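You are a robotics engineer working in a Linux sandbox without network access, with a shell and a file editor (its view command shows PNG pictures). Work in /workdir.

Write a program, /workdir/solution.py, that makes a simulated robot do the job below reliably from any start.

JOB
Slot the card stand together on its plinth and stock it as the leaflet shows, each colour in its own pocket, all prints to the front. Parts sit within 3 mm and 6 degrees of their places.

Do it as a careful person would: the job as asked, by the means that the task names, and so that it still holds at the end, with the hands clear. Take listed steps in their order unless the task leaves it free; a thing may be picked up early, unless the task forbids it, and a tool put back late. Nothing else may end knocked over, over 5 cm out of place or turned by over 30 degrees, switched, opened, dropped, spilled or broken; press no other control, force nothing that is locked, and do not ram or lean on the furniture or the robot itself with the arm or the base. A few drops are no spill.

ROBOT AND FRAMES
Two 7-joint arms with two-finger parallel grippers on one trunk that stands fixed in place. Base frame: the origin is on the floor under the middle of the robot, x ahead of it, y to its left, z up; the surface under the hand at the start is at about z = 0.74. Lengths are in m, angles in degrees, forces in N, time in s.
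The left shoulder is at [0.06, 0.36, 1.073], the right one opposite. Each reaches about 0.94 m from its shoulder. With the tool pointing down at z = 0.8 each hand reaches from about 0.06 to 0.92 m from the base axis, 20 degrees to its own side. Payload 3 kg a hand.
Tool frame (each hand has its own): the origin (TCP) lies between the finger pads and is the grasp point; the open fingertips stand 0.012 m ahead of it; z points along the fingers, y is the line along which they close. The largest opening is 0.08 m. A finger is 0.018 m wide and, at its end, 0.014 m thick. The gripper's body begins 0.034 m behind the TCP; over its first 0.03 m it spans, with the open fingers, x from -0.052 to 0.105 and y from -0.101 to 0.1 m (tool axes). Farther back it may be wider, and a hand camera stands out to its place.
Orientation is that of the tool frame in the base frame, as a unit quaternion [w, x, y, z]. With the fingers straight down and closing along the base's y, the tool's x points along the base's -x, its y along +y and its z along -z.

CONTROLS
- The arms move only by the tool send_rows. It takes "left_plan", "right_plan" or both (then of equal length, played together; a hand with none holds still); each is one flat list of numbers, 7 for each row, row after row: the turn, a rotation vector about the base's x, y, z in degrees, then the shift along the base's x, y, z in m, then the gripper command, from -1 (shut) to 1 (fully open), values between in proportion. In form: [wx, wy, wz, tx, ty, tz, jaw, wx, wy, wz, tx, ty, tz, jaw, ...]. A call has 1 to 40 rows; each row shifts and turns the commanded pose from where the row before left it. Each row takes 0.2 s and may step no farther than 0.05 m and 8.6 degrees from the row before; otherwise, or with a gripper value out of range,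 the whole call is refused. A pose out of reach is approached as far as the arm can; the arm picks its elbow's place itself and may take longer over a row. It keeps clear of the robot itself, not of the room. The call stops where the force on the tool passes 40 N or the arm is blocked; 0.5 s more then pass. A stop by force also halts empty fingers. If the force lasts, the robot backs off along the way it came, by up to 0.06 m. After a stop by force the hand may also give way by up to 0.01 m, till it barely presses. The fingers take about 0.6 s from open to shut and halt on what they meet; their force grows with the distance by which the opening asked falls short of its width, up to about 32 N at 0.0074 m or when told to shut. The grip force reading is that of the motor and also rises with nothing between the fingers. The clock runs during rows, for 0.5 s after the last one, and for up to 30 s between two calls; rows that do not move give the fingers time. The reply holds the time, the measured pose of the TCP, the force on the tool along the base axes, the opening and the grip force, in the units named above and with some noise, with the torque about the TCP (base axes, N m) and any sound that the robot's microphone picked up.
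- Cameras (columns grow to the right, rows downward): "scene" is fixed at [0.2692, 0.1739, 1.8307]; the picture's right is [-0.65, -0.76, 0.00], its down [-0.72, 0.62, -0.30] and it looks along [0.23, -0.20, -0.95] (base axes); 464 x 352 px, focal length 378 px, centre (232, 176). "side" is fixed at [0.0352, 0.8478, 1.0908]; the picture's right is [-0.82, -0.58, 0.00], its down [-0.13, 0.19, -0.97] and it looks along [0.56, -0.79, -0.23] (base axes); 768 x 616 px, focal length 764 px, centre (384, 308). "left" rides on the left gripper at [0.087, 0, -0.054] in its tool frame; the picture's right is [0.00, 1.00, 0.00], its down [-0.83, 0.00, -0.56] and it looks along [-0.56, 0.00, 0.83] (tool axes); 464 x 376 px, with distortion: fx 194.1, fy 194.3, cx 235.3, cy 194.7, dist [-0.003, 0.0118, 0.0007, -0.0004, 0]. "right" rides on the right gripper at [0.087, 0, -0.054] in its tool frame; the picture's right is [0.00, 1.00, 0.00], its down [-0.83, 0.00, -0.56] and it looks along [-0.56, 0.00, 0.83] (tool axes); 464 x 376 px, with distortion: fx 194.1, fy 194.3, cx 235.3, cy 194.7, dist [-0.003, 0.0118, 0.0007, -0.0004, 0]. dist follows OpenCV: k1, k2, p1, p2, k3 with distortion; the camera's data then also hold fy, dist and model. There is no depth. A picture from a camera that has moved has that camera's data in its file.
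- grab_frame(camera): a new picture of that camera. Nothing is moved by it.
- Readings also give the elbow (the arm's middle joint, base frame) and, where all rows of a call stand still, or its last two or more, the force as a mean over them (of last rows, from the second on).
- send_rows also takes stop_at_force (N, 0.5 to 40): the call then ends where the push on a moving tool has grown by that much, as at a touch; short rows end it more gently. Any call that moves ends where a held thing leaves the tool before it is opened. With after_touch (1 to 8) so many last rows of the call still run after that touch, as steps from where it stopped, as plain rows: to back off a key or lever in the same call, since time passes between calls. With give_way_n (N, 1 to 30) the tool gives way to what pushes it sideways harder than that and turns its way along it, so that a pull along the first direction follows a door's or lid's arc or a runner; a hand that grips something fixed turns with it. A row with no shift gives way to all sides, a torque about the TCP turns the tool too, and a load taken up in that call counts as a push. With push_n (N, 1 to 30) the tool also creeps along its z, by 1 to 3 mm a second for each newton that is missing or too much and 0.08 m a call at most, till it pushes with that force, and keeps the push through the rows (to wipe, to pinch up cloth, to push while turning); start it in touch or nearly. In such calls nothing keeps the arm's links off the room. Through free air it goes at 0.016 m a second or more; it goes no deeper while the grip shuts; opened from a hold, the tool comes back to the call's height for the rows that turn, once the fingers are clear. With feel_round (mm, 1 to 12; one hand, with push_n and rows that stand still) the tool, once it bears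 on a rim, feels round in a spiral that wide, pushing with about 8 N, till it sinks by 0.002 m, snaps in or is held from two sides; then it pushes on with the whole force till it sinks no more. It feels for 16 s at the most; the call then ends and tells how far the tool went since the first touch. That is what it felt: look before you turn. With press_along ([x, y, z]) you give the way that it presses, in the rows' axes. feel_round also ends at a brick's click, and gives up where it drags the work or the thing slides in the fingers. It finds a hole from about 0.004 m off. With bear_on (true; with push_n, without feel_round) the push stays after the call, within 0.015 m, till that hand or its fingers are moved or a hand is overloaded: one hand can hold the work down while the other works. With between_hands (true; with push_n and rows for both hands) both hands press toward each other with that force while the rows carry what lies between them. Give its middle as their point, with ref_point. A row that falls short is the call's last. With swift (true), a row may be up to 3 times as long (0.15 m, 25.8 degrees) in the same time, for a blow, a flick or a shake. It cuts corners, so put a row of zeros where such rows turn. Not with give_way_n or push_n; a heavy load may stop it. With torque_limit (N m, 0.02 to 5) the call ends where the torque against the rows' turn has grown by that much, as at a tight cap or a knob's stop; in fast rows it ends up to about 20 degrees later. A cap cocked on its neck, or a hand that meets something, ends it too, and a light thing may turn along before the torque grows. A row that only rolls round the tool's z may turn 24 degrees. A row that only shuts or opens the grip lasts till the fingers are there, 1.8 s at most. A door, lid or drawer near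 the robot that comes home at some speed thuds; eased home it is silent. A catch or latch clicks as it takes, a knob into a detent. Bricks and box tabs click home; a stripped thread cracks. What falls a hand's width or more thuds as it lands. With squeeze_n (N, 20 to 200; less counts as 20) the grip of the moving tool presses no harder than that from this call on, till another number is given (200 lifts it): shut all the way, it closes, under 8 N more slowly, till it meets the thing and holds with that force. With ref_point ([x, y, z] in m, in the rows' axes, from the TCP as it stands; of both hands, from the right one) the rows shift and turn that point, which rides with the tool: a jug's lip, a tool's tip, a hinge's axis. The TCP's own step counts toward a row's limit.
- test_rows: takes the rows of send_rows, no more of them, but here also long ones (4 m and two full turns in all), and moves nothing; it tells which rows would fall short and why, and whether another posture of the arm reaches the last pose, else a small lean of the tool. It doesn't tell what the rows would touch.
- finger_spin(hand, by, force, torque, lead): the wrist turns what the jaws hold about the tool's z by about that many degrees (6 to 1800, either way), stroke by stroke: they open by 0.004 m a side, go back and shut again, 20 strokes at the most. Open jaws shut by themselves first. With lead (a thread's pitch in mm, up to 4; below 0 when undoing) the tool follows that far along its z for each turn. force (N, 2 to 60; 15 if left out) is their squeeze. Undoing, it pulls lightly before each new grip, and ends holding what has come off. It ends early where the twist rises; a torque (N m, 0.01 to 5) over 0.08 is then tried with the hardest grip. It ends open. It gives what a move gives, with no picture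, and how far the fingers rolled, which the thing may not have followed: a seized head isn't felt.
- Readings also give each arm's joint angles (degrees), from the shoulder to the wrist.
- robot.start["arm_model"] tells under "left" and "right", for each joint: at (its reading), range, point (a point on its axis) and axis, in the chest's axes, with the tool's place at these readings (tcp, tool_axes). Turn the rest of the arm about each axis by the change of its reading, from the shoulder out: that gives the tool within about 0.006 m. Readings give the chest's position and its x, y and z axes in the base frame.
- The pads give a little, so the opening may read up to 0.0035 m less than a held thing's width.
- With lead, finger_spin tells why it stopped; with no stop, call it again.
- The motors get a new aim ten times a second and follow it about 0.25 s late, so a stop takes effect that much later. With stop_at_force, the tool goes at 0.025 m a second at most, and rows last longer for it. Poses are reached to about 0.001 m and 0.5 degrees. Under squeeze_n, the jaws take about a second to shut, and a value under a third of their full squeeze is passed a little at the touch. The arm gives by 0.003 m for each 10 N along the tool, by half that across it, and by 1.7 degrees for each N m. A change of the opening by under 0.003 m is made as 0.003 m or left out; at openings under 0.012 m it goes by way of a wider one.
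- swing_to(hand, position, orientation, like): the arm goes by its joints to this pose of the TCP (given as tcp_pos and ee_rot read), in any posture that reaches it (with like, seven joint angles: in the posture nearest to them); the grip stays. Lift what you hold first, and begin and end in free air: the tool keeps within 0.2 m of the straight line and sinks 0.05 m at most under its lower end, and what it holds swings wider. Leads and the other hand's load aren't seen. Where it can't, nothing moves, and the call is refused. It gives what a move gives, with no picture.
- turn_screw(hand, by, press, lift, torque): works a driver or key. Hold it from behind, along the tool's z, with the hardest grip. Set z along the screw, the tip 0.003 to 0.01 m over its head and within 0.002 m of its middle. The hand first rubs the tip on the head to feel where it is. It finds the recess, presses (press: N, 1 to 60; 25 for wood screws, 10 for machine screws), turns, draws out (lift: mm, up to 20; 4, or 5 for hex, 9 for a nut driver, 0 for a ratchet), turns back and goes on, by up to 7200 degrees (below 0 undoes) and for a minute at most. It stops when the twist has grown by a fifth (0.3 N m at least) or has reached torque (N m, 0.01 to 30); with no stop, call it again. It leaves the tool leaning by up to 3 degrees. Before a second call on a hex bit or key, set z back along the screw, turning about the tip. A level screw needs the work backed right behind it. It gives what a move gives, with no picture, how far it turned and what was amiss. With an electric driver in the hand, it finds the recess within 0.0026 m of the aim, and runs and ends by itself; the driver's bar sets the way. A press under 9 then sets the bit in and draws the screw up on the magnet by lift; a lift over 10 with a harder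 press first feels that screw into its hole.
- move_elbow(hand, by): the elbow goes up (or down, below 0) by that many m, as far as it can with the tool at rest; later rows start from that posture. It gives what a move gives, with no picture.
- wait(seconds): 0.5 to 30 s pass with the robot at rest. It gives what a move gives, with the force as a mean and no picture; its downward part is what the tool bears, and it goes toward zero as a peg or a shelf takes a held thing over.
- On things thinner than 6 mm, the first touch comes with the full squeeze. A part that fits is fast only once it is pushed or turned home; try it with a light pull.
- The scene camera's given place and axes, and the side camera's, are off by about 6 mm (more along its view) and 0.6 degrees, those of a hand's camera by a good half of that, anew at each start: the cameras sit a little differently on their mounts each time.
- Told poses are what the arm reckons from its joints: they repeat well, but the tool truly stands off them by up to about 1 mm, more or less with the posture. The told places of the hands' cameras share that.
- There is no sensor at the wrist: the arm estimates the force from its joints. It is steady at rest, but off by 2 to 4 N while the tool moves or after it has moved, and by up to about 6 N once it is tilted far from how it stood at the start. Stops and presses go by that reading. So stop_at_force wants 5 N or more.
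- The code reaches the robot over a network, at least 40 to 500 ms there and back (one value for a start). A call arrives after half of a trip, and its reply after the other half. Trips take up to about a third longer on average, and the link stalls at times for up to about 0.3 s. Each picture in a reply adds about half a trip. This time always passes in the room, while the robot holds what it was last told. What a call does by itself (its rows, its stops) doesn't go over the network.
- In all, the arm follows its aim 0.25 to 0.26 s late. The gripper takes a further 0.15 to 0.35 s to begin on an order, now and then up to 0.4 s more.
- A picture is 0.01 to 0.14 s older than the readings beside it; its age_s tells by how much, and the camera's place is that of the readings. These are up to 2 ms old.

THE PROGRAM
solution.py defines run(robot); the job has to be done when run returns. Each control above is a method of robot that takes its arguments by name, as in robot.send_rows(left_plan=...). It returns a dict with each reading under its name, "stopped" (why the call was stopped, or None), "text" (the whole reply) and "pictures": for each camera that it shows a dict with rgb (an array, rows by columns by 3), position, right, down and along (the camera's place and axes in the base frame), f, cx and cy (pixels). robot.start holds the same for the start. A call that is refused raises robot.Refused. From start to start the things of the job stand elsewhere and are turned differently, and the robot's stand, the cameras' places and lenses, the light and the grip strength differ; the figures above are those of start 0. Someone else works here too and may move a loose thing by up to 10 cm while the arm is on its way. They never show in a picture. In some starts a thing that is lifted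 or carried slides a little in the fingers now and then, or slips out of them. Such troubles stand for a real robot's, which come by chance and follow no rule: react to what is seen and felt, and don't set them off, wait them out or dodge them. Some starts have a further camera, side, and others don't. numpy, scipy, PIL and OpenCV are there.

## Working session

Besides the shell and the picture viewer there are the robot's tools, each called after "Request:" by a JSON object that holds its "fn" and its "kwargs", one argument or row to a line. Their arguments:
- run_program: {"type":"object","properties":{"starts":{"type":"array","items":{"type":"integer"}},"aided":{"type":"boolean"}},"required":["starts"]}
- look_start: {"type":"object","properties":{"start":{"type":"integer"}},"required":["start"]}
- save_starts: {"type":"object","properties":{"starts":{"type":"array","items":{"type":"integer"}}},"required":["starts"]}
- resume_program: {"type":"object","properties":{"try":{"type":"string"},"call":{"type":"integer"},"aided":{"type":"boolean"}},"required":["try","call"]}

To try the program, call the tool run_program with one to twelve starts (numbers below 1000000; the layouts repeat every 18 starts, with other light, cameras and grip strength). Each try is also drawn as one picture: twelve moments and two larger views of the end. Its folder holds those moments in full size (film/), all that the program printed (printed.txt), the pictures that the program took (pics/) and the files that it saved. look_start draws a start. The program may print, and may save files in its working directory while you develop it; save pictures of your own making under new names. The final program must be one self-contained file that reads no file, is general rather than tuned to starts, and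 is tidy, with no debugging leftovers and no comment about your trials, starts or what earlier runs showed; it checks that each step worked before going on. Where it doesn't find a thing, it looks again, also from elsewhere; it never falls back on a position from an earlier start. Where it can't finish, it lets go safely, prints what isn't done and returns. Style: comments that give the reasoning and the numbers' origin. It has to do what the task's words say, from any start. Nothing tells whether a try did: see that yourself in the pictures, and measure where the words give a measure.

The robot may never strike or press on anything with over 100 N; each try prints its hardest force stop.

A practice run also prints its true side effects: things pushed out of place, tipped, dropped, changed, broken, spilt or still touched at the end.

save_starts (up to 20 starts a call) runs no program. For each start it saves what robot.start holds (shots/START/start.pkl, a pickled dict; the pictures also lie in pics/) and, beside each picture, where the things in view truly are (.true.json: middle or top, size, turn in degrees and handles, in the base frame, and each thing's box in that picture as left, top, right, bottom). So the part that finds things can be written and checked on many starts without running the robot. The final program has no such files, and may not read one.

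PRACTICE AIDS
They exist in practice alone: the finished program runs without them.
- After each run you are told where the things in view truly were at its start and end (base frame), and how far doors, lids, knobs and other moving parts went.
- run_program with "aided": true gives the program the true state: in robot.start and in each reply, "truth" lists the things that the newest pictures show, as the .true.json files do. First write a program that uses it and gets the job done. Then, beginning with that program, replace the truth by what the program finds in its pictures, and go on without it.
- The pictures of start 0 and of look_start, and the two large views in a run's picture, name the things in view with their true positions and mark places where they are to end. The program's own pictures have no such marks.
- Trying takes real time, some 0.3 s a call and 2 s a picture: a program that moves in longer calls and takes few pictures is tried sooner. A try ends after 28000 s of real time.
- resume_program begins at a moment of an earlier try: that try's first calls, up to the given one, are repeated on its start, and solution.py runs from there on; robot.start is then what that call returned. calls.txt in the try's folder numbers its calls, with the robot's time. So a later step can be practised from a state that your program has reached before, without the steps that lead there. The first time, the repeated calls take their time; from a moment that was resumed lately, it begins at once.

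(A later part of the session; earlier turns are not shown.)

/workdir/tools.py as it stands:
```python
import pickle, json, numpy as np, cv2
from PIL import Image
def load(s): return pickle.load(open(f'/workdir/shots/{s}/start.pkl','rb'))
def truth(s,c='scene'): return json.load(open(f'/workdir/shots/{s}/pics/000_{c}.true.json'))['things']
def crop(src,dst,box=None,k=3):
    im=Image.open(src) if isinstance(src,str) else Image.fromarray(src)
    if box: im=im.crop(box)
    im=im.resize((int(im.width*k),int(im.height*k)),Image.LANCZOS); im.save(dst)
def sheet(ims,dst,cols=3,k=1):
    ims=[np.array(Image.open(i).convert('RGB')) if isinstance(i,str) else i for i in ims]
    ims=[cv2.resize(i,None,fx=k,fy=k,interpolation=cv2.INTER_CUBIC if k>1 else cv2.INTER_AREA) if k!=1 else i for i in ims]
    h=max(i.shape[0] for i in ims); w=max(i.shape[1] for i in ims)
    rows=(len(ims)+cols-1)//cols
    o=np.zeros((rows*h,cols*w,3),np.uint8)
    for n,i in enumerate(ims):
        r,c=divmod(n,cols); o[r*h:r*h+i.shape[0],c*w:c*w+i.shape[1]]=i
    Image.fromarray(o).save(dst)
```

View /workdir/v/a.png

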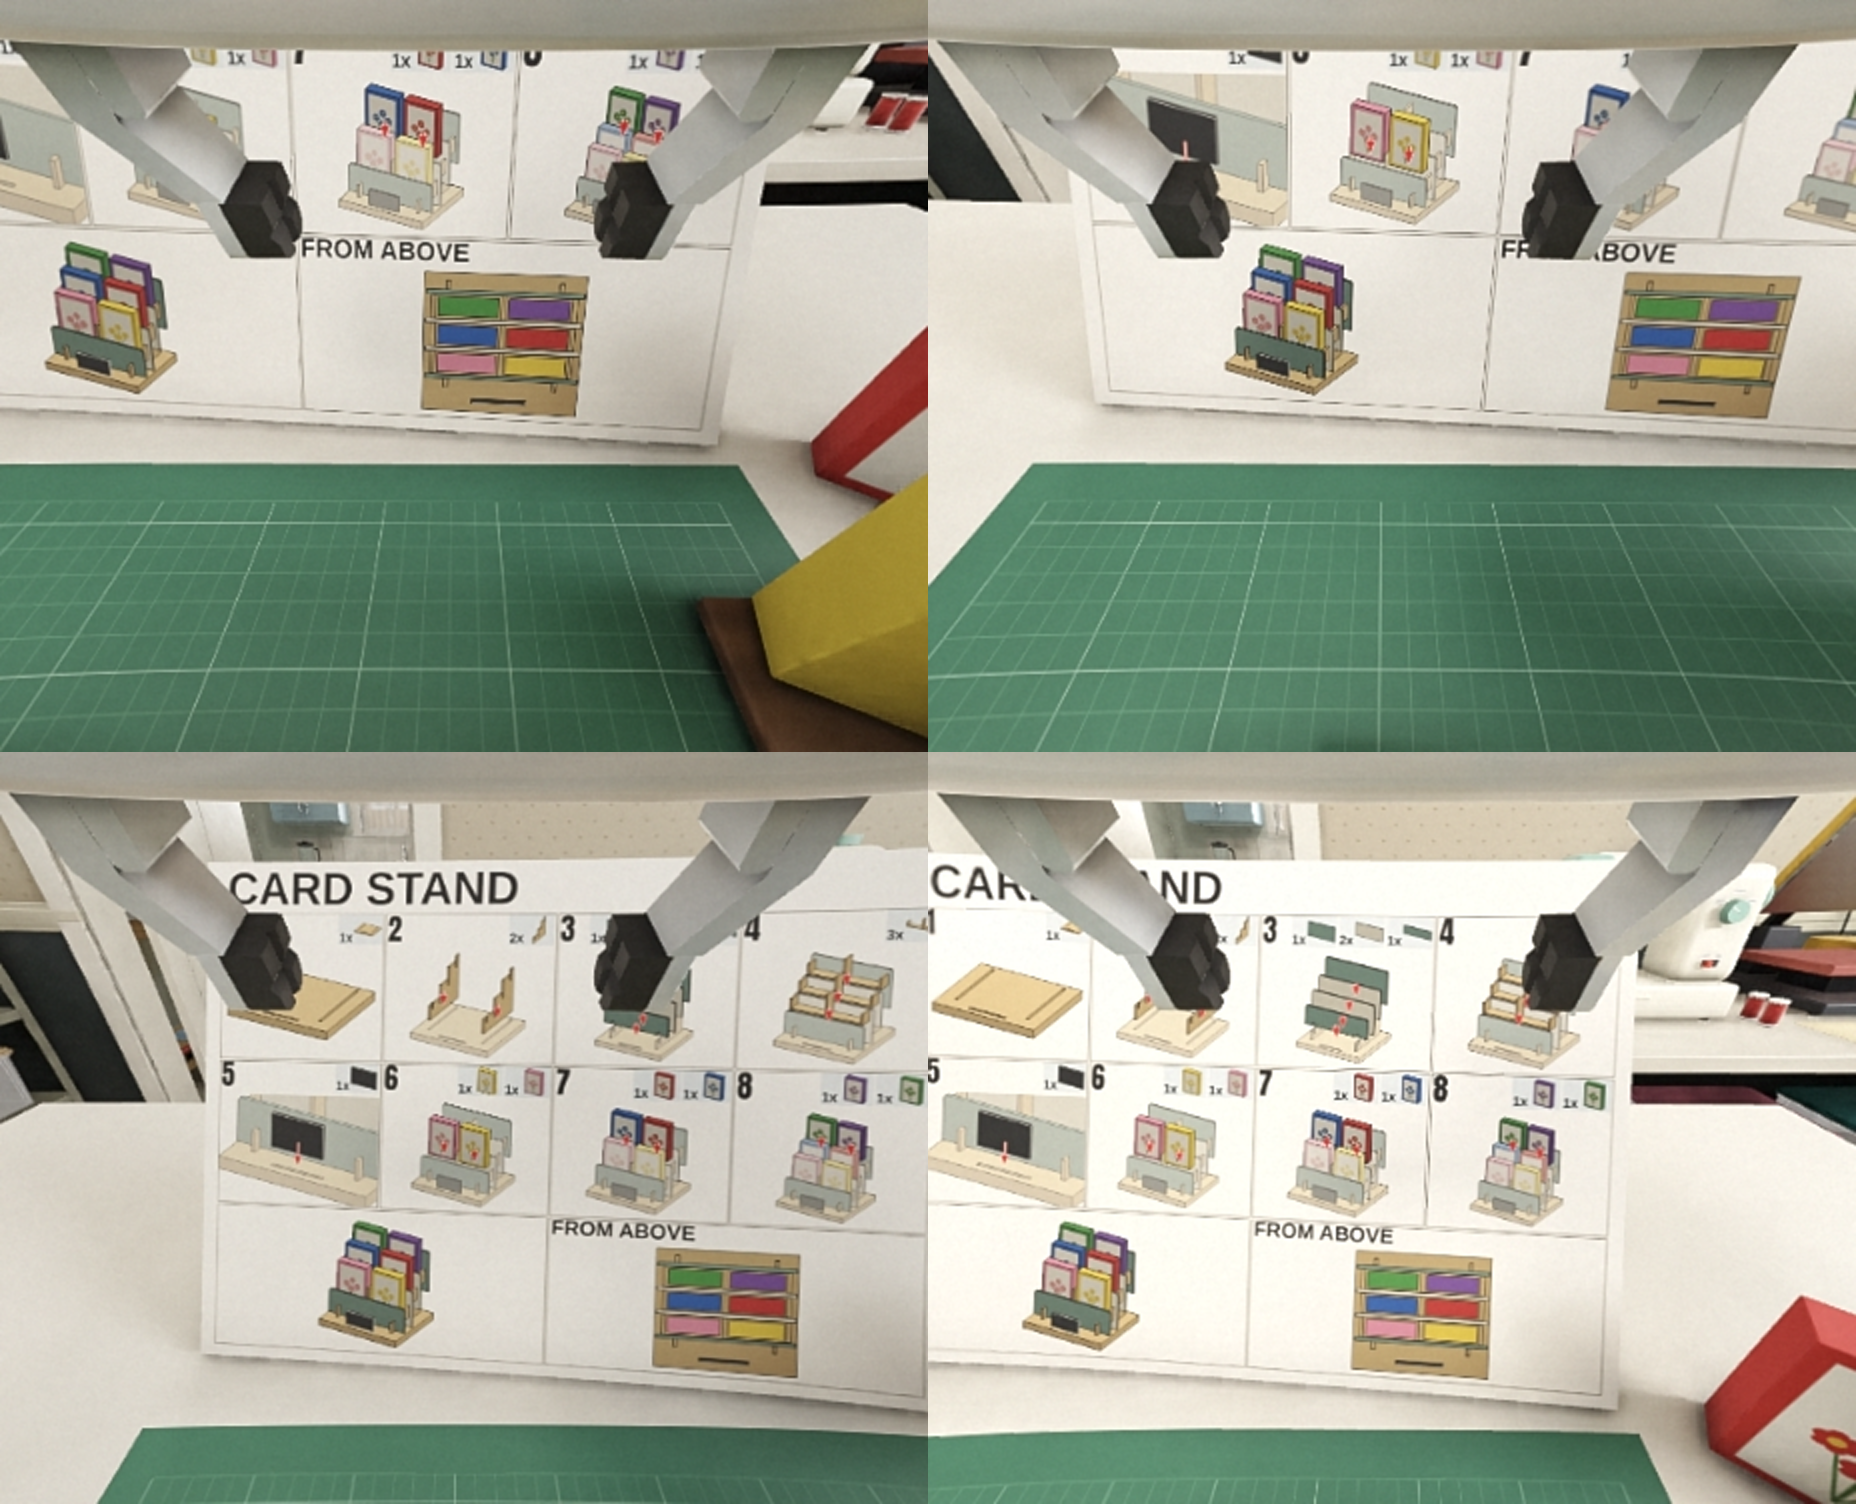

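View /workdir/v/b.png

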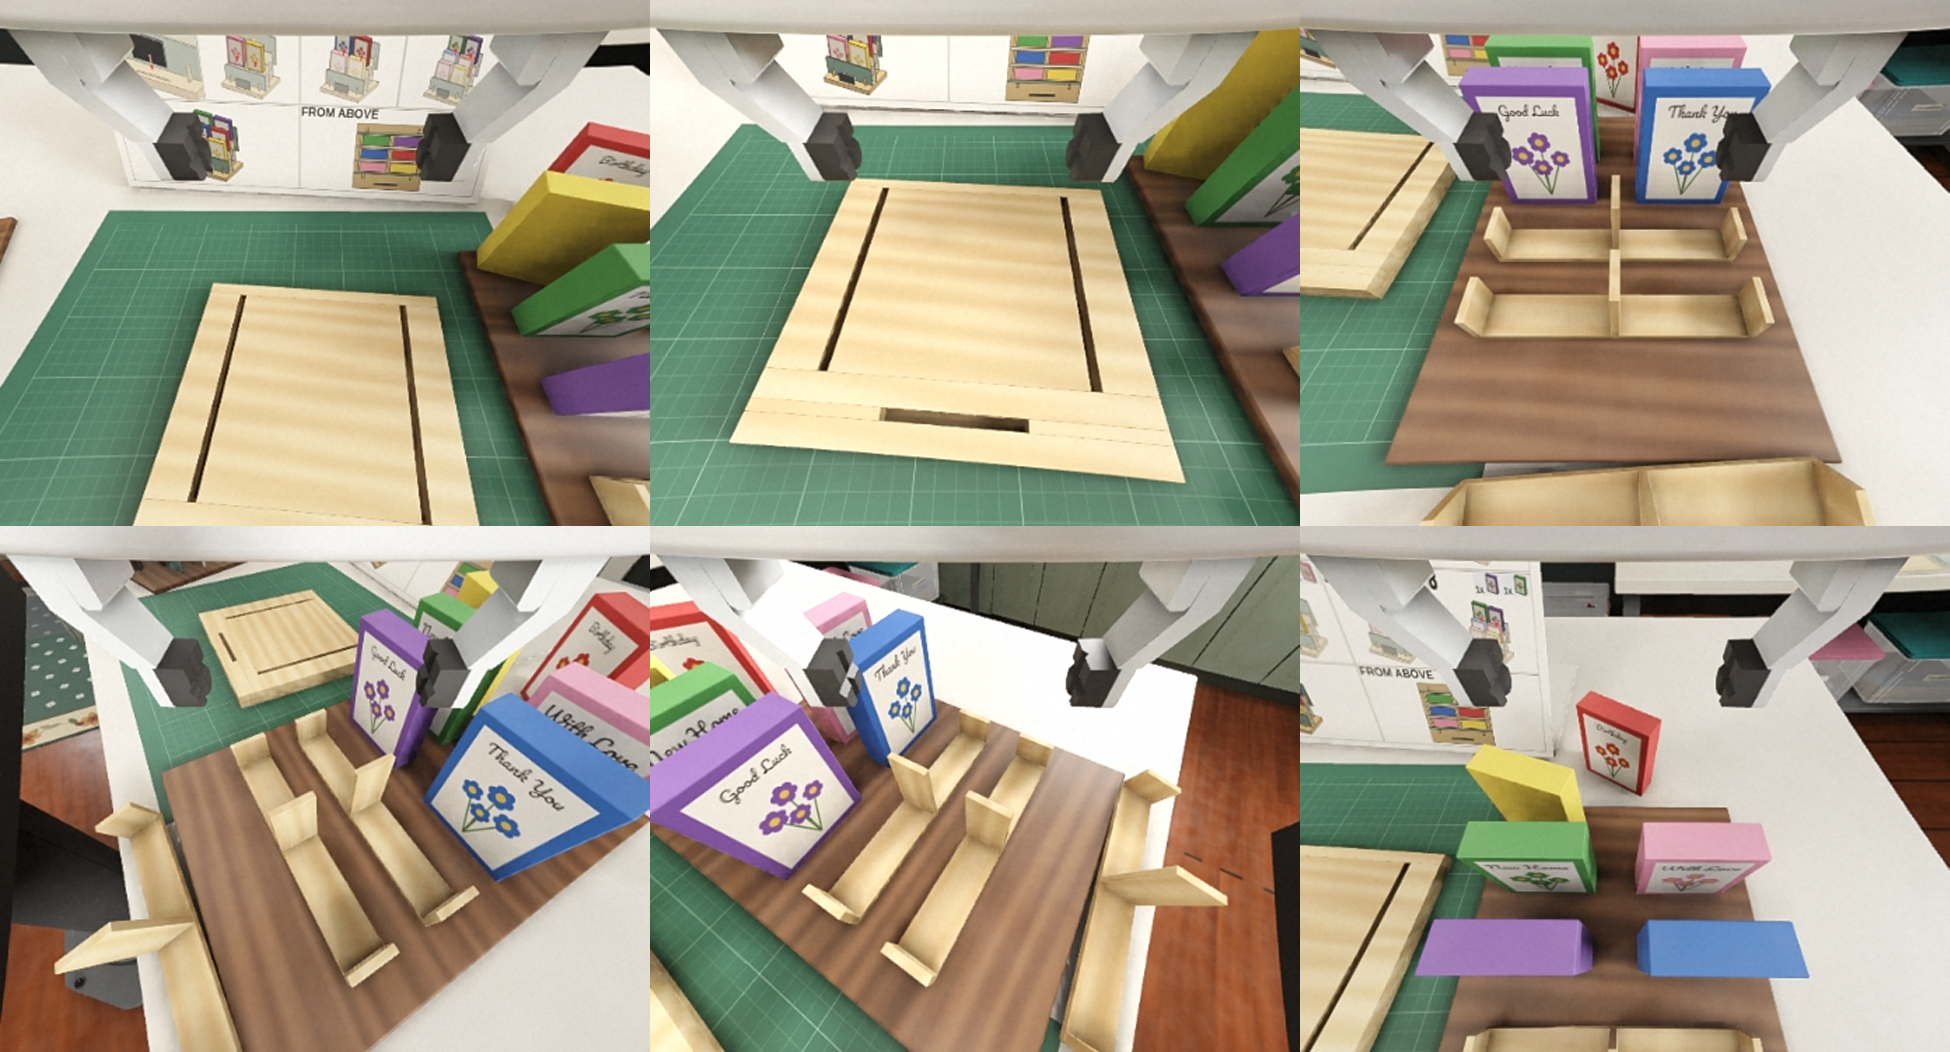

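View /workdir/v/c.png

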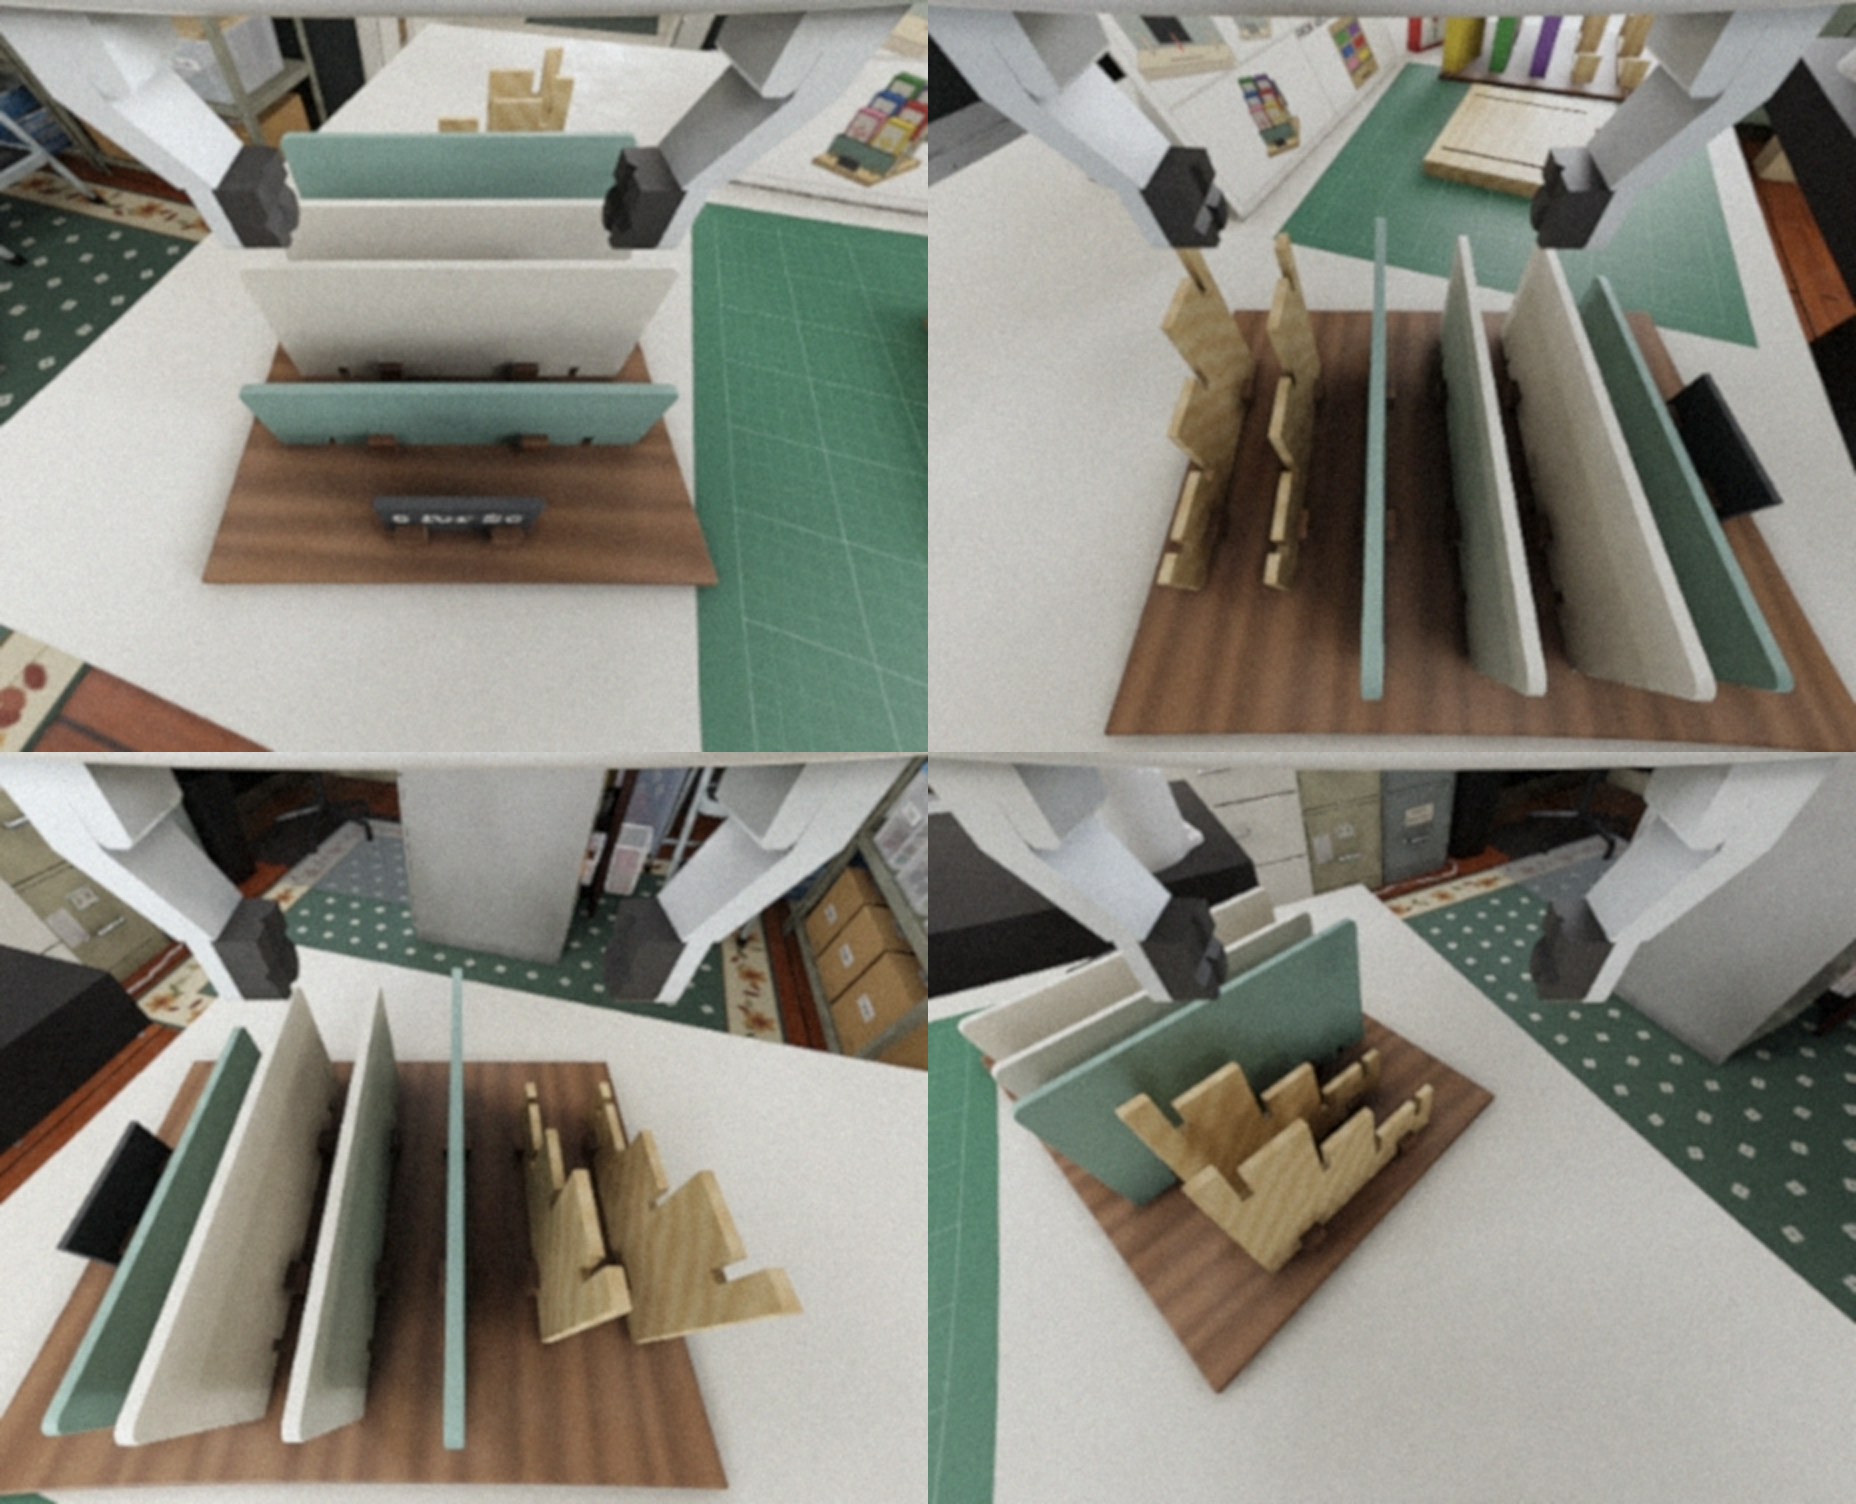

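```bash
cd /workdir
cat > core0.py <<'E'
import numpy as np, cv2
from scipy.spatial.transform import Rotation as Rot
def pose(p=(0,0,0),R=None):
    T=np.eye(4); T[:3,3]=p
    if R is not None: T[:3,:3]=R
    return T
def turn(ax,a): return Rot.from_euler(ax,a,degrees=True).as_matrix()
def inv(T): return pose(-T[:3,:3].T@T[:3,3],T[:3,:3].T)
def app(T,P): return np.asarray(P)@T[:3,:3].T+T[:3,3]
def step(v): return pose(v[:3],Rot.from_rotvec(v[3:6]).as_matrix())
def unstep(T): return np.r_[T[:3,3],Rot.from_matrix(T[:3,:3]).as_rotvec()]
class Shape:
    def __init__(s,solid,cut=()):
        solid=np.array(solid,float).reshape(-1,3,2)/1000; cut=np.array(cut,float).reshape(-1,3,2)/1000
        g=[np.unique(np.round(np.r_[solid[:,a].ravel(),cut[:,a].ravel()],8)) for a in range(3)]
        mid=np.stack(np.meshgrid(*[(x[1:]+x[:-1])/2 for x in g],indexing='ij'),-1)
        ins=lambda B:((mid[...,None,:]>B[:,:,0])&(mid[...,None,:]<B[:,:,1])).all(-1).any(-1)
        full=ins(solid)&~ins(cut)
        s.boxes=[]
        left=full.copy()
        for i in np.argwhere(full):
            if not left[tuple(i)]: continue
            j=i+1
            for a in range(3):
                while j[a]<full.shape[a]:
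                    j[a]+=1
                    if not full[tuple(map(slice,i,j))].all(): j[a]-=1; break
            left[tuple(map(slice,i,j))]=False
            s.boxes.append([[g[a][i[a]],g[a][j[a]]] for a in range(3)])
        s.boxes=np.array(s.boxes)
        F=np.pad(full,1); E=[]
        for a in range(3):
            b,c=(a+1)%3,(a+2)%3; G=F.transpose(a,b,c)
            for j in range(len(g[b])):
                for k in range(len(g[c])):
                    last=None
                    for i in range(len(g[a])-1):
                        q=G[i+1,j:j+2,k:k+2]; key=None
                        if q.sum() in(1,3):
                            conv=q.sum()==1; u,v=np.argwhere(q==conv)[0]; sg=-1 if conv else 1
                            key=(sg*(2*u-1),sg*(2*v-1),conv)
                            e=np.zeros((4,3)); e[:2,b]=g[b][j]; e[:2,c]=g[c][k]; e[:2,a]=g[a][i:i+2]; e[2,b]=key[0]; e[3,c]=key[1]
                            if key==last: E[-1][1,a]=g[a][i+1]
                            else: E.append(e)
                        last=key
        s.edges=np.array(E)
class View:
    def __init__(s,name,pic):
        s.name=name; s.rgb=np.asarray(pic['rgb']); 
        R=np.c_[pic['right'],pic['down'],pic['along']]; u,_,vt=np.linalg.svd(R)
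        s.told=pose(pic['position'],u@vt); s.T=s.told.copy()
        s.f=np.array([pic['f'],pic.get('fy',pic['f'])]); s.c=np.array([pic['cx'],pic['cy']])-0.5
        s.k=np.array(pic.get('dist',[0]*5),float)
        s.img=s.rgb.astype(np.float32)
    def pix(s,C):
        z=np.maximum(C[...,2],1e-3); x=np.clip(C[...,0]/z,-3,3); y=np.clip(C[...,1]/z,-3,3); r=x*x+y*y; k=s.k
        q=1+r*(k[0]+r*(k[1]+r*k[4]))
        return np.stack([x*q+2*k[2]*x*y+k[3]*(r+2*x*x),y*q+k[2]*(r+2*y*y)+2*k[3]*x*y],-1)*s.f+s.c
    def proj(s,P): return s.pix(app(inv(s.T),P))
def hidden(P,eye,bodies):
    out=np.zeros(len(P),bool)
    for B,T in bodies:
        Ti=inv(T); a=app(Ti,P); d=app(Ti,eye)-a; d=np.where(abs(d)<1e-9,1e-9,d)
        t=(B[None]-a[:,None,:,None])/d[:,None,:,None]
        n=t.min(-1).max(-1); f=t.max(-1).min(-1)
        out|=((n<f)&(f>0)&(n<1)).any(1)
    return out
def fingers(gap,m=2):
    g=gap*500
    B=[[-10-m,10+m,g-1-m,g+15+m,-12,12+m],[-11-m,11+m,g-m,g+22+m,-24,-8],[-11-m,11+m,g-m,g+30+m,-50,-20]]
    B+=[[b[0],b[1],-b[3],-b[2],b[4],b[5]] for b in B]+[[-33,33,-110,110,-100,-38]]
    return np.array(B,float).reshape(-1,3,2)/1000
CAM=pose([0.087,0,-0.054],np.c_[[0,1,0],[-0.8278,0,-0.5611],[-0.5611,0,0.8278]])
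def samples(v,shape,T,bodies,sp=7):
    E=shape.edges; a=v.proj(app(T,E[:,0])); b=v.proj(app(T,E[:,1]))
    n=np.clip(np.linalg.norm(a-b,axis=1)/sp,0,60).astype(int)
    idx=np.repeat(np.arange(len(E)),n); t=np.concatenate([(np.arange(k)+.5)/k for k in n if k]+[[]])
    P=E[idx,0]+(E[idx,1]-E[idx,0])*t[:,None]
    W=app(T,P+(E[idx,2]+E[idx,3])*2e-4); uv=v.proj(W); h,w=v.rgb.shape[:2]
    ok=(uv>4).all(1)&(uv<[w-5,h-5]).all(1)&(app(inv(v.T),W)[:,2]>0.02)
    ok&=~hidden(W,v.T[:3,3],bodies+([(fingers(0.08),v.T@inv(CAM))] if v.name in('left','right') else []))
    return idx[ok],t[ok]
def measure(v,shape,T,idx,t,R):
    E=shape.edges; d=E[idx,1]-E[idx,0]; P=E[idx,0]+d*t[:,None]
    uv=v.proj(app(T,P)); tg=v.proj(app(T,P+d*1e-3))-uv; tg/=np.linalg.norm(tg,axis=1)[:,None]+1e-12
    n=np.c_[-tg[:,1],tg[:,0]]; s=np.arange(-R-1,R+1.01,0.25)
    G=(uv[:,None,None]+n[:,None,None]*s[None,None,:,None]+tg[:,None,None]*np.linspace(-2,2,5)[None,:,None,None]).astype(np.float32)
    G=G.reshape(len(uv),-1,2)
    I=cv2.remap(v.img,G[...,0],G[...,1],cv2.INTER_CUBIC).reshape(len(uv),5,len(s),3).mean(1)
    g=np.linalg.norm(I[:,4:]-I[:,:-4],axis=2); s=s[2:-2]
    pk=(g[:,1:-1]>=g[:,:-2])&(g[:,1:-1]>g[:,2:])
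    sc=pk*g[:,1:-1]*np.exp(-0.5*(s[1:-1]/(R*.6))**2); j=sc.argmax(1)+1; i=np.arange(len(j))
    off=s[j]+0.25*np.clip(0.5*(g[i,j-1]-g[i,j+1])/(g[i,j-1]-2*g[i,j]+g[i,j+1]-1e-9),-1,1)
    w=np.clip((g[i,j]-4)/15,0,1)*(sc.max(1)>0)
    return uv+n*off[:,None],n,w
def draw(v,items,k=3,bodies=None):
    im=cv2.resize(v.rgb,None,fx=k,fy=k,interpolation=cv2.INTER_CUBIC)
    bodies=bodies or [(s.boxes,T) for s,T in items]
    for s,T in items:
        idx,t=samples(v,s,T,bodies,2); E=s.edges
        for u in v.proj(app(T,E[idx,0]+(E[idx,1]-E[idx,0])*t[:,None])):
            x,y=np.round((u+.5)*k-.5).astype(int); im[y,x]=(255,0,255)
            if k>2: im[y,x+1]=(255,0,255)
    return im
def ortho(v,T,xr,yr,k=8):
    x,y=np.meshgrid(np.arange(xr[0],xr[1],1/k),np.arange(yr[1],yr[0],-1/k))
    uv=v.proj(app(T,np.stack([x,y,0*x],-1)/1000)).astype(np.float32)
    return cv2.remap(v.rgb,uv[...,0],uv[...,1],cv2.INTER_CUBIC)
def grid(im,xr,yr,k=8,stp=10):
    im=im.copy()
    for x in range(int(np.ceil(xr[0]/stp))*stp,int(xr[1]),stp):
        im[::6,int((x-xr[0])*k)]=(255,0,0); cv2.putText(im,str(x),(int((x-xr[0])*k)+2,12),0,0.45,(255,0,0),1)
    for y in range(int(np.floor(yr[1]/stp))*stp,int(yr[0]),-stp):
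        im[int((yr[1]-y)*k),::6]=(255,0,0); cv2.putText(im,str(y),(2,int((yr[1]-y)*k)-2),0,0.45,(255,0,0),1)
    return im
E
cat > solution.py <<'E'
import sys; sys.path.insert(0,'/workdir')
from core0 import *
import pickle, time
def quat(q): return Rot.from_quat([q[1],q[2],q[3],q[0]]).as_matrix()
DOWN=np.diag([-1.,1,-1])
def run(robot):
    st={'r':robot.start,'left':1.0,'right':1.0}
    log=[]
    def rows(h,rw,**k):
        r=robot.send_rows(**{h+'_plan':[float(x) for x in rw]},**k); st['r']=r
        print(h,r['time_s'],r[h+'_tcp_pos'],r[h+'_ee_rot'],r['stopped'],r[h+'_ft_force'],r[h+'_finger_gap'],r[h+'_grip_force'],r[h+'_joint angles'])
        return r
    def go(h,p,R,v=0.04,**k):
        r=st['r']; p0=np.array(r[h+'_tcp_pos']); R0=quat(r[h+'_ee_rot'])
        d=np.array(p)-p0; w=Rot.from_matrix(R@R0.T).as_rotvec(degrees=True)
        n=int(max(np.linalg.norm(d)/v,np.linalg.norm(w)/8))+1
        print('go',np.round(p,4),end=' ')
        return rows(h,[*(w/n),*(d/n),st[h]]*n+[0,0,0,0,0,0,st[h]],**k)
    def jaw(h,gap,**k):
        st[h]=max(-1,gap/0.04-1); return rows(h,[0,0,0,0,0,0,st[h]],**k)
    def shot(c):
        r=robot.grab_frame(camera=c); r['state']=st['r']; log.append(r); print('  shot',len(log)-1); return r
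    def look(h,at,yaw,tilt,dist):
        R=turn('z',yaw)@turn('y',tilt)@DOWN; Rc=R@CAM[:3,:3]
        p=np.array(at)-Rc[:,2]*dist-Rc[:,1]*(-0.15*dist)-R@CAM[:3,3]
        go(h,p,R); shot(h)
    go('left',[0.5,0.42,1.05],DOWN)
    go('right',[0.5,-0.1,1.0],DOWN)
    P=[0.516,-0.044,0.756]
    for yaw,tilt,d in [(0,0,.2),(0,25,.19),(0,-15,.22),(50,10,.22),(90,15,.22),(90,-10,.24),(-45,10,.25),(-80,20,.25)]: look('right',P,yaw,tilt,d)
    go('right',[0.5,-0.044,0.95],DOWN)
    go('right',[0.5,-0.044,0.82],turn('y',15)@DOWN); shot('right')
    go('right',[0.56,0.02,0.81],turn('y',15)@DOWN); shot('right')
    go('right',[0.5,-0.35,1.05],DOWN)
    go('left',[0.5,0.1,1.0],DOWN)
    for yaw,tilt,d in [(0,0,.2),(0,25,.19),(0,-15,.22),(-50,10,.22),(-90,15,.24),(45,10,.25)]: look('left',P,yaw,tilt,d)
    # hold parts before the right camera
    Rg=turn('z',-72)@DOWN
    u=np.array([np.cos(np.radians(-72)),np.sin(np.radians(-72)),0])
    for c,z in [(np.array([0.6375,0.398,0])+u*0.035,0.829),(np.array([0.552,0.370,0]),0.835),(np.array([0.509,0.356,0]),0.824),(np.array([0.423,0.329,0]),0.794)]:
        go('left',c+[0,0,1.0],Rg); jaw('left',0.03)
        go('left',c+[0,0,z+0.04],Rg); shot('left')
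        go('left',c+[0,0,z],Rg,v=0.01); shot('left')
        jaw('left',0); shot('left')
        go('left',c+[0,0,z+0.03],Rg,v=0.005); go('left',c+[0,0,1.0],Rg); shot('left')
        go('left',[0.52,0.08,0.93],DOWN); shot('left')
        for x,yaw,tilt,d in [(0.50,90,-35,0.2),(0.50,70,-35,0.2),(0.50,105,-30,0.17)]:
            look('right',[x,0.08,0.87],yaw,tilt,d+0.03)
        shot('side')
        go('right',[0.5,-0.25,1.0],turn('z',90)@DOWN)
        go('left',c+[0,0,1.0],Rg); go('left',c+[0,0,z+0.04],Rg); go('left',c+[0,0,z+0.04],Rg)
        go('left',c+[0,0,z],Rg,v=0.005,stop_at_force=8); jaw('left',0.03); go('left',c+[0,0,1.0],Rg)
    for r in log: r.pop('truth',None)
    pickle.dump(log,open('log.pkl','wb'))
E
```

```text
(no output)
```

Request:
{"fn": "run_program", "kwargs": {
  "starts": [0]
}}

```text
start 0: the program ran to its end; ended at 181 s after 145 calls; force stops 5, the hardest at 49 N; side effects: none; picture: runs/004_start0/film.png
truly, at the start (base frame, m): card stand plinth middle [0.516, -0.044, 0.748], turned -94.0 degrees; price sign middle [0.38, 0.315, 0.77], turned -72.0 degrees; low cross board middle [0.423, 0.329, 0.777], turned -72.0 degrees; cross board middle [0.466, 0.342, 0.792], turned -72.0 degrees; cross board middle [0.509, 0.356, 0.792], turned -72.0 degrees; tall cross board middle [0.552, 0.37, 0.797], turned -72.0 degrees; stepped cheek middle [0.595, 0.384, 0.802], turned -72.0 degrees; stepped cheek middle [0.637, 0.398, 0.802], turned -72.0 degrees; pocket shelf middle [0.3, -0.325, 0.773], turned -87.0 degrees; pocket shelf middle [0.404, -0.31, 0.778], turned -90.0 degrees; pocket shelf middle [0.463, -0.31, 0.778], turned -90.0 degrees; note card pack middle [0.578, -0.366, 0.798], turned -90.0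 degrees; note card pack middle [0.632, -0.24, 0.798], turned 72.0 degrees; note card pack middle [0.522, -0.366, 0.798], turned -90.0 degrees; note card pack middle [0.7, -0.311, 0.79], turned -121.0 degrees; note card pack middle [0.578, -0.254, 0.798], turned -90.0 degrees
truly, at the end (base frame, m): card stand plinth middle [0.516, -0.044, 0.748], turned -94.0 degrees; price sign middle [0.38, 0.314, 0.77], turned -72.0 degrees; low cross board middle [0.422, 0.33, 0.777], turned -72.0 degrees; cross board middle [0.465, 0.342, 0.792], turned -72.0 degrees; cross board middle [0.508, 0.355, 0.792], turned -72.0 degrees; tall cross board middle [0.551, 0.369, 0.797], turned -72.0 degrees; stepped cheek middle [0.594, 0.384, 0.802], turned -72.0 degrees; stepped cheek middle [0.636, 0.398, 0.802], turned -72.0 degrees; pocket shelf middle [0.3, -0.325, 0.773], turned -87.0 degrees; pocket shelf middle [0.404, -0.31, 0.778], turned -90.0 degrees; pocket shelf middle [0.463, -0.31, 0.778], turned -90.0 degrees; note card pack middle [0.578, -0.366, 0.798], turned -90.0 degrees; note card pack middle [0.632, -0.24, 0.798], turned 72.0 degrees; note card pack middle [0.522, -0.366, 0.798], turned -90.0 degrees; note card pack middle [0.7, -0.311, 0.79], turned -121.0 degrees; note card pack middle [0.578, -0.254, 0.798], turned -90.0 degrees
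.329, 0.8173] [-0.007, 0.588, 0.809, -0.007] None [1.0, 0.2, -1.1] 0.0044 31.9 [-8.6, 5.2, 12.5, 161.5, -3.4, 14.6, -64.9]
go [0.423 0.329 1.   ] left 159.7 [0.4228, 0.3283, 0.9996] [-0.001, 0.591, 0.807, -0.001] None [0.6, 1.7, 0.1] 0.0044 32.4 [-7.5, -27.6, 12.9, 157.1, 7.8, 50.3, -73.4]
  shot 46
go [0.52 0.08 0.93] left 162.6 [0.5196, 0.0804, 0.9301] [0.002, -0.002, 1.0, 0.0] None [0.1, 0.5, -1.3] 0.0044 31.7 [-3.3, 11.8, 34.8, 128.9, -10.2, 41.7, 38.7]
  shot 47
go [ 0.5    -0.0204  0.9898] right 164.7 [0.5006, -0.0196, 0.9904] [-0.212, 0.675, -0.675, -0.21] None [0.3, 1.5, -1.5] 0.0801 0.0 [31.0, 2.5, 2.5, 133.2, 53.5, 35.9, -98.8]
  shot 48
go [ 0.4657 -0.0143  0.9898] right 166.2 [0.4748, -0.017, 0.9895] [0.25, -0.546, 0.781, 0.172] None [31.2, 2.0, -5.4] 0.0801 0.4 [34.8, -1.8, 6.7, 141.1, 62.8, 18.0, -85.3]
  shot 49
go [0.5167 0.0177 0.981 ] right 168.0 [0.5094, 0.0, 0.988] [-0.191, 0.726, -0.629, -0.201] stopped in row 6 (left hand): the force on the tool passed its limit at 45 N (the readings are from after the stop) (hand on the other arm); the commanded pose is now the measured one [1.4, -0.2, 0.7] 0.0801 0.1 [30.1, 6.2, 4.0, 128.1, 47.2, 39.1, -100.0]
  shot 50
  shot 51
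go [ 0.5  -0.25  1.  ] right 170.4 [0.4989, -0.2489, 0.9998] [-0.004, -0.707, 0.707, 0.0] None [1.1, 1.6, -1.1] 0.0801 0.0 [17.7, -10.6, -3.4, 141.8, -1.1, 49.1, -74.9]
go [0.423 0.329 1.   ] left 173.2 [0.4227, 0.3291, 1.0008] [-0.001, 0.588, 0.809, 0.0] None [0.1, -0.1, -0.9] 0.0044 31.7 [-9.3, -27.9, 14.7, 157.0, 8.7, 50.6, -73.8]
go [0.423 0.329 0.834] left 175.0 [0.4238, 0.3291, 0.8339] [0.001, 0.588, 0.809, -0.001] None [0.6, 0.5, -0.8] 0.0044 31.5 [-12.0, 1.6, 16.5, 162.3, -0.9, 16.1, -66.7]
go [0.423 0.329 0.834] left 176.0 [0.423, 0.3291, 0.8339] [0.001, 0.588, 0.809, -0.001] None [0.0, 0.7, -0.3] 0.0044 32.6 [-12.0, 1.5, 16.5, 162.5, -0.9, 16.1, -66.6]
go [0.423 0.329 0.794] left 178.1 [0.4226, 0.3299, 0.8017] [0.0, 0.587, 0.809, 0.002] stopped in row 8 (left hand): the force on the tool passed its limit at 40 N (the readings are from after the stop); the commanded pose is now the measured one [0.8, 1.0, -0.1] 0.0044 32.1 [-9.7, 8.9, 11.7, 161.5, -11.3, 9.8, -59.0]
left 179.3 [0.4223, 0.3298, 0.8018] [0.0, 0.588, 0.809, 0.002] None [0.6, 0.8, -0.9] 0.0295 0.1 [-9.7, 8.9, 11.7, 161.5, -11.3, 9.9, -59.0]
go [0.423 0.329 1.   ] left 181.1 [0.4227, 0.3284, 1.0] [0.001, 0.588, 0.809, 0.001] None [0.7, -0.2, -0.8] 0.0295 0.0 [-8.9, -28.0, 14.4, 157.3, 8.6, 50.0, -73.6]
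```

```bash
cd /workdir; cp runs/004_start0/log.pkl log1.pkl; grep -n "stopped" runs/004_start0/printed.txt | cut -c1-330; echo; sed -n 38,62p runs/004_start0/printed.txt | cut -c1-200;  grep -n -B3 -A8 "shot 43" runs/004_start0/printed.txt | cut -c1-200
python3 -c "
from tools import *
L=pickle.load(open('log1.pkl','rb'))
im=[list(r['pictures'].values())[0]['rgb'] for r in L]
sheet([im[i][::-1,::-1] for i in (18,19,20,21,22,28,30,31,32)],'v/a.png',3,1.2)
"
```

```text
55:go [0.5167 0.0177 0.981 ] right 71.4 [0.5057, -0.0011, 0.989] [-0.199, 0.716, -0.637, -0.204] stopped in row 6 (left hand): the force on the tool passed its limit at 47 N (the readings are from after the stop) (hand on the other arm); the commanded pose is now the measured one [0.2, -3.5, -0.9] 0.0801 0.0 [30.7, 5.4, 3.7, 129
82:go [0.5167 0.0177 0.981 ] right 103.8 [0.5098, 0.0008, 0.9875] [-0.191, 0.723, -0.632, -0.203] stopped in row 6 (left hand): the force on the tool passed its limit at 49 N (the readings are from after the stop) (hand on the other arm); the commanded pose is now the measured one [2.1, 1.7, -2.6] 0.0801 0.1 [30.2, 6.2, 3.9, 128
109:go [0.5167 0.0177 0.981 ] right 135.7 [0.5114, 0.0018, 0.9868] [-0.185, 0.735, -0.621, -0.202] stopped in row 6 (left hand): the force on the tool passed its limit at 48 N (the readings are from after the stop); the commanded pose is now the measured one [0.5, 0.2, -0.5] 0.0801 0.1 [29.9, 7.0, 4.0, 127.1, 45.8, 40.3, -100.0]
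136:go [0.5167 0.0177 0.981 ] right 168.0 [0.5094, 0.0, 0.988] [-0.191, 0.726, -0.629, -0.201] stopped in row 6 (left hand): the force on the tool passed its limit at 45 N (the readings are from after the stop) (hand on the other arm); the commanded pose is now the measured one [1.4, -0.2, 0.7] 0.0801 0.1 [30.1, 6.2, 4.0, 128.1,
143:go [0.423 0.329 0.794] left 178.1 [0.4226, 0.3299, 0.8017] [0.0, 0.587, 0.809, 0.002] stopped in row 8 (left hand): the force on the tool passed its limit at 40 N (the readings are from after the stop); the commanded pose is now the measured one [0.8, 1.0, -0.1] 0.0044 32.1 [-9.7, 8.9, 11.7, 161.5, -11.3, 9.8, -59.0]

go [0.6483 0.3647 1.    ] left 52.1 [0.649, 0.3644, 0.9996] [0.002, 0.586, 0.81, 0.0] None [1.1, 1.2, -0.4] 0.0801 0.1 [-4.9, 11.2, 4.7, 115.2, -1.0, 53.6, -71.6]
left 53.7 [0.649, 0.3644, 0.9995] [0.002, 0.586, 0.81, 0.0] None [1.1, 1.1, -0.4] 0.0297 0.1 [-4.9, 11.2, 4.7, 115.2, -1.0, 53.5, -71.6]
go [0.6483 0.3647 0.869 ] left 55.3 [0.6479, 0.3648, 0.8687] [0.0, 0.59, 0.807, -0.001] None [0.6, 1.2, -0.8] 0.0297 0.1 [-4.7, 23.5, 4.2, 119.1, -2.6, 37.6, -71.0]
  shot 16
go [0.6483 0.3647 0.829 ] left 57.0 [0.6479, 0.3651, 0.8296] [-0.001, 0.586, 0.81, -0.001] None [0.1, 0.9, 0.3] 0.0297 0.1 [-4.4, 28.1, 3.9, 118.8, -3.2, 33.3, -70.2]
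  shot 17
left 58.3 [0.6479, 0.3652, 0.8297] [-0.001, 0.586, 0.81, -0.001] None [0.0, 0.9, 0.2] 0.0051 31.8 [-4.4, 28.1, 3.9, 118.8, -3.2, 33.3, -70.2]
  shot 18
go [0.6483 0.3647 0.859 ] left 60.4 [0.6493, 0.3638, 0.8588] [-0.001, 0.586, 0.81, -0.001] None [0.2, 0.9, -1.4] 0.0051 31.8 [-4.6, 24.8, 4.3, 118.8, -2.9, 36.6, -70.3]
go [0.6483 0.3647 1.    ] left 62.0 [0.6478, 0.3653, 1.0007] [0.002, 0.59, 0.807, 0.0] None [0.3, 0.1, -0.8] 0.0051 32.5 [-5.7, 11.0, 5.3, 115.2, -1.1, 53.7, -72.1]
  shot 19
go [0.52 0.08 0.93] left 64.9 [0.5199, 0.0798, 0.9285] [0.0, 0.004, 1.0, -0.001] None [0.5, 0.8, -1.4] 0.0051 32.0 [18.0, 10.2, 13.4, 128.9, -3.4, 41.2, 33.3]
  shot 20
go [ 0.5    -0.0204  0.9898] right 68.2 [0.4999, -0.0207, 0.9891] [-0.213, 0.675, -0.673, -0.213] None [1.4, 0.1, -1.5] 0.0801 0.0 [31.5, 2.5, 1.9, 133.4, 54.4, 36.1, -99.8]
  shot 21
go [ 0.4657 -0.0143  0.9898] right 69.7 [0.4754, -0.0174, 0.9897] [0.25, -0.545, 0.783, 0.168] None [30.6, -0.6, -3.9] 0.0801 0.4 [35.3, -1.8, 6.3, 141.2, 62.0, 17.5, -84.4]
  shot 22
go [0.5167 0.0177 0.981 ] right 71.4 [0.5057, -0.0011, 0.989] [-0.199, 0.716, -0.637, -0.204] stopped in row 6 (left hand): the force on the tool passed its limit at 47 N (the readings are from after 
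  shot 23
  shot 24
go [ 0.5  -0.25  1.  ] right 73.9 [0.5005, -0.249, 0.9998] [0.012, 0.709, -0.705, 0.002] None [0.4, 0.3, -1.5] 0.0801 0.1 [18.3, -10.0, -3.8, 141.1, -2.2, 50.0, -74.3]
go [0.6483 0.3647 1.    ] left 76.7 [0.6483, 0.365, 1.0003] [0.0, 0.585, 0.811, -0.001] None [1.1, 0.5, -0.2] 0.0051 32.5 [-6.2, 11.2, 5.9, 115.0, -1.3, 54.0, -71.2]
go [0.6483 0.3647 0.869 ] left 78.2 [0.6489, 0.3641, 0.8688] [0.0, 0.588, 0.809, -0.001] None [0.5, -0.3, -0.5] 0.0051 32.1 [-5.7, 23.6, 5.3, 119.0, -3.3, 37.7, -70.3]
go [0.6483 0.3647 0.869 ] left 79.2 [0.648, 0.3649, 0.8691] [0.0, 0.588, 0.809, -0.001] None [0.9, -0.5, -0.4] 0.0051 31.8 [-5.8, 23.5, 5.3, 119.1, -3.3, 37.6, -70.4]
go [0.6483 0.3647 0.829 ] left 81.8 [0.6479, 0.3652, 0.8299] [0.0, 0.591, 0.807, 0.002] None [-0.9, 0.6, 3.3] 0.0051 32.1 [-5.3, 28.0, 4.7, 119.0, -4.5, 32.9, -69.8]
119-go [0.423 0.329 1.   ] left 150.4 [0.423, 0.3291, 1.0002] [-0.002, 0.59, 0.807, 0.002] None [0.2, -0.4, -0.6] 0.0299 0.0 [-5.6, -27.5, 11.0, 157.1, 6.2, 50.1, -72.2]
120-left 151.2 [0.4236, 0.3292, 1.0] [-0.002, 0.591, 0.807, 0.001] None [0.2, -0.6, -0.6] 0.0299 0.0 [-5.6, -27.3, 11.0, 157.0, 6.2, 50.1, -72.2]
121-go [0.423 0.329 0.834] left 153.0 [0.4226, 0.3294, 0.8336] [0.001, 0.586, 0.81, 0.001] None [0.5, 0.1, -0.1] 0.0299 0.0 [-7.6, 1.5, 12.2, 162.5, -1.2, 16.0, -66.1]
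122:  shot 43
123-go [0.423 0.329 0.794] left 154.7 [0.4254, 0.329, 0.8005] [0.01, 0.586, 0.811, 0.01] None [-0.3, 1.6, 15.3] 0.0299 0.1 [-4.9, 9.5, 7.2, 161.6, -10.7, 7.6, -58.9]
124-  shot 44
125-left 156.0 [0.4239, 0.3288, 0.8009] [0.008, 0.587, 0.81, 0.007] None [-3.1, -1.1, 15.5] 0.0044 32.5 [-5.6, 9.3, 8.1, 161.7, -9.9, 8.0, -59.8]
126-  shot 45
127-go [0.423 0.329 0.824] left 157.9 [0.4223, 0.329, 0.8173] [-0.007, 0.588, 0.809, -0.007] None [1.0, 0.2, -1.1] 0.0044 31.9 [-8.6, 5.2, 12.5, 161.5, -3.4, 14.6, -64.9]
128-go [0.423 0.329 1.   ] left 159.7 [0.4228, 0.3283, 0.9996] [-0.001, 0.591, 0.807, -0.001] None [0.6, 1.7, 0.1] 0.0044 32.4 [-7.5, -27.6, 12.9, 157.1, 7.8, 50.3, -73.4]
129-  shot 46
130-go [0.52 0.08 0.93] left 162.6 [0.5196, 0.0804, 0.9301] [0.002, -0.002, 1.0, 0.0] None [0.1, 0.5, -1.3] 0.0044 31.7 [-3.3, 11.8, 34.8, 128.9, -10.2, 41.7, 38.7]
```

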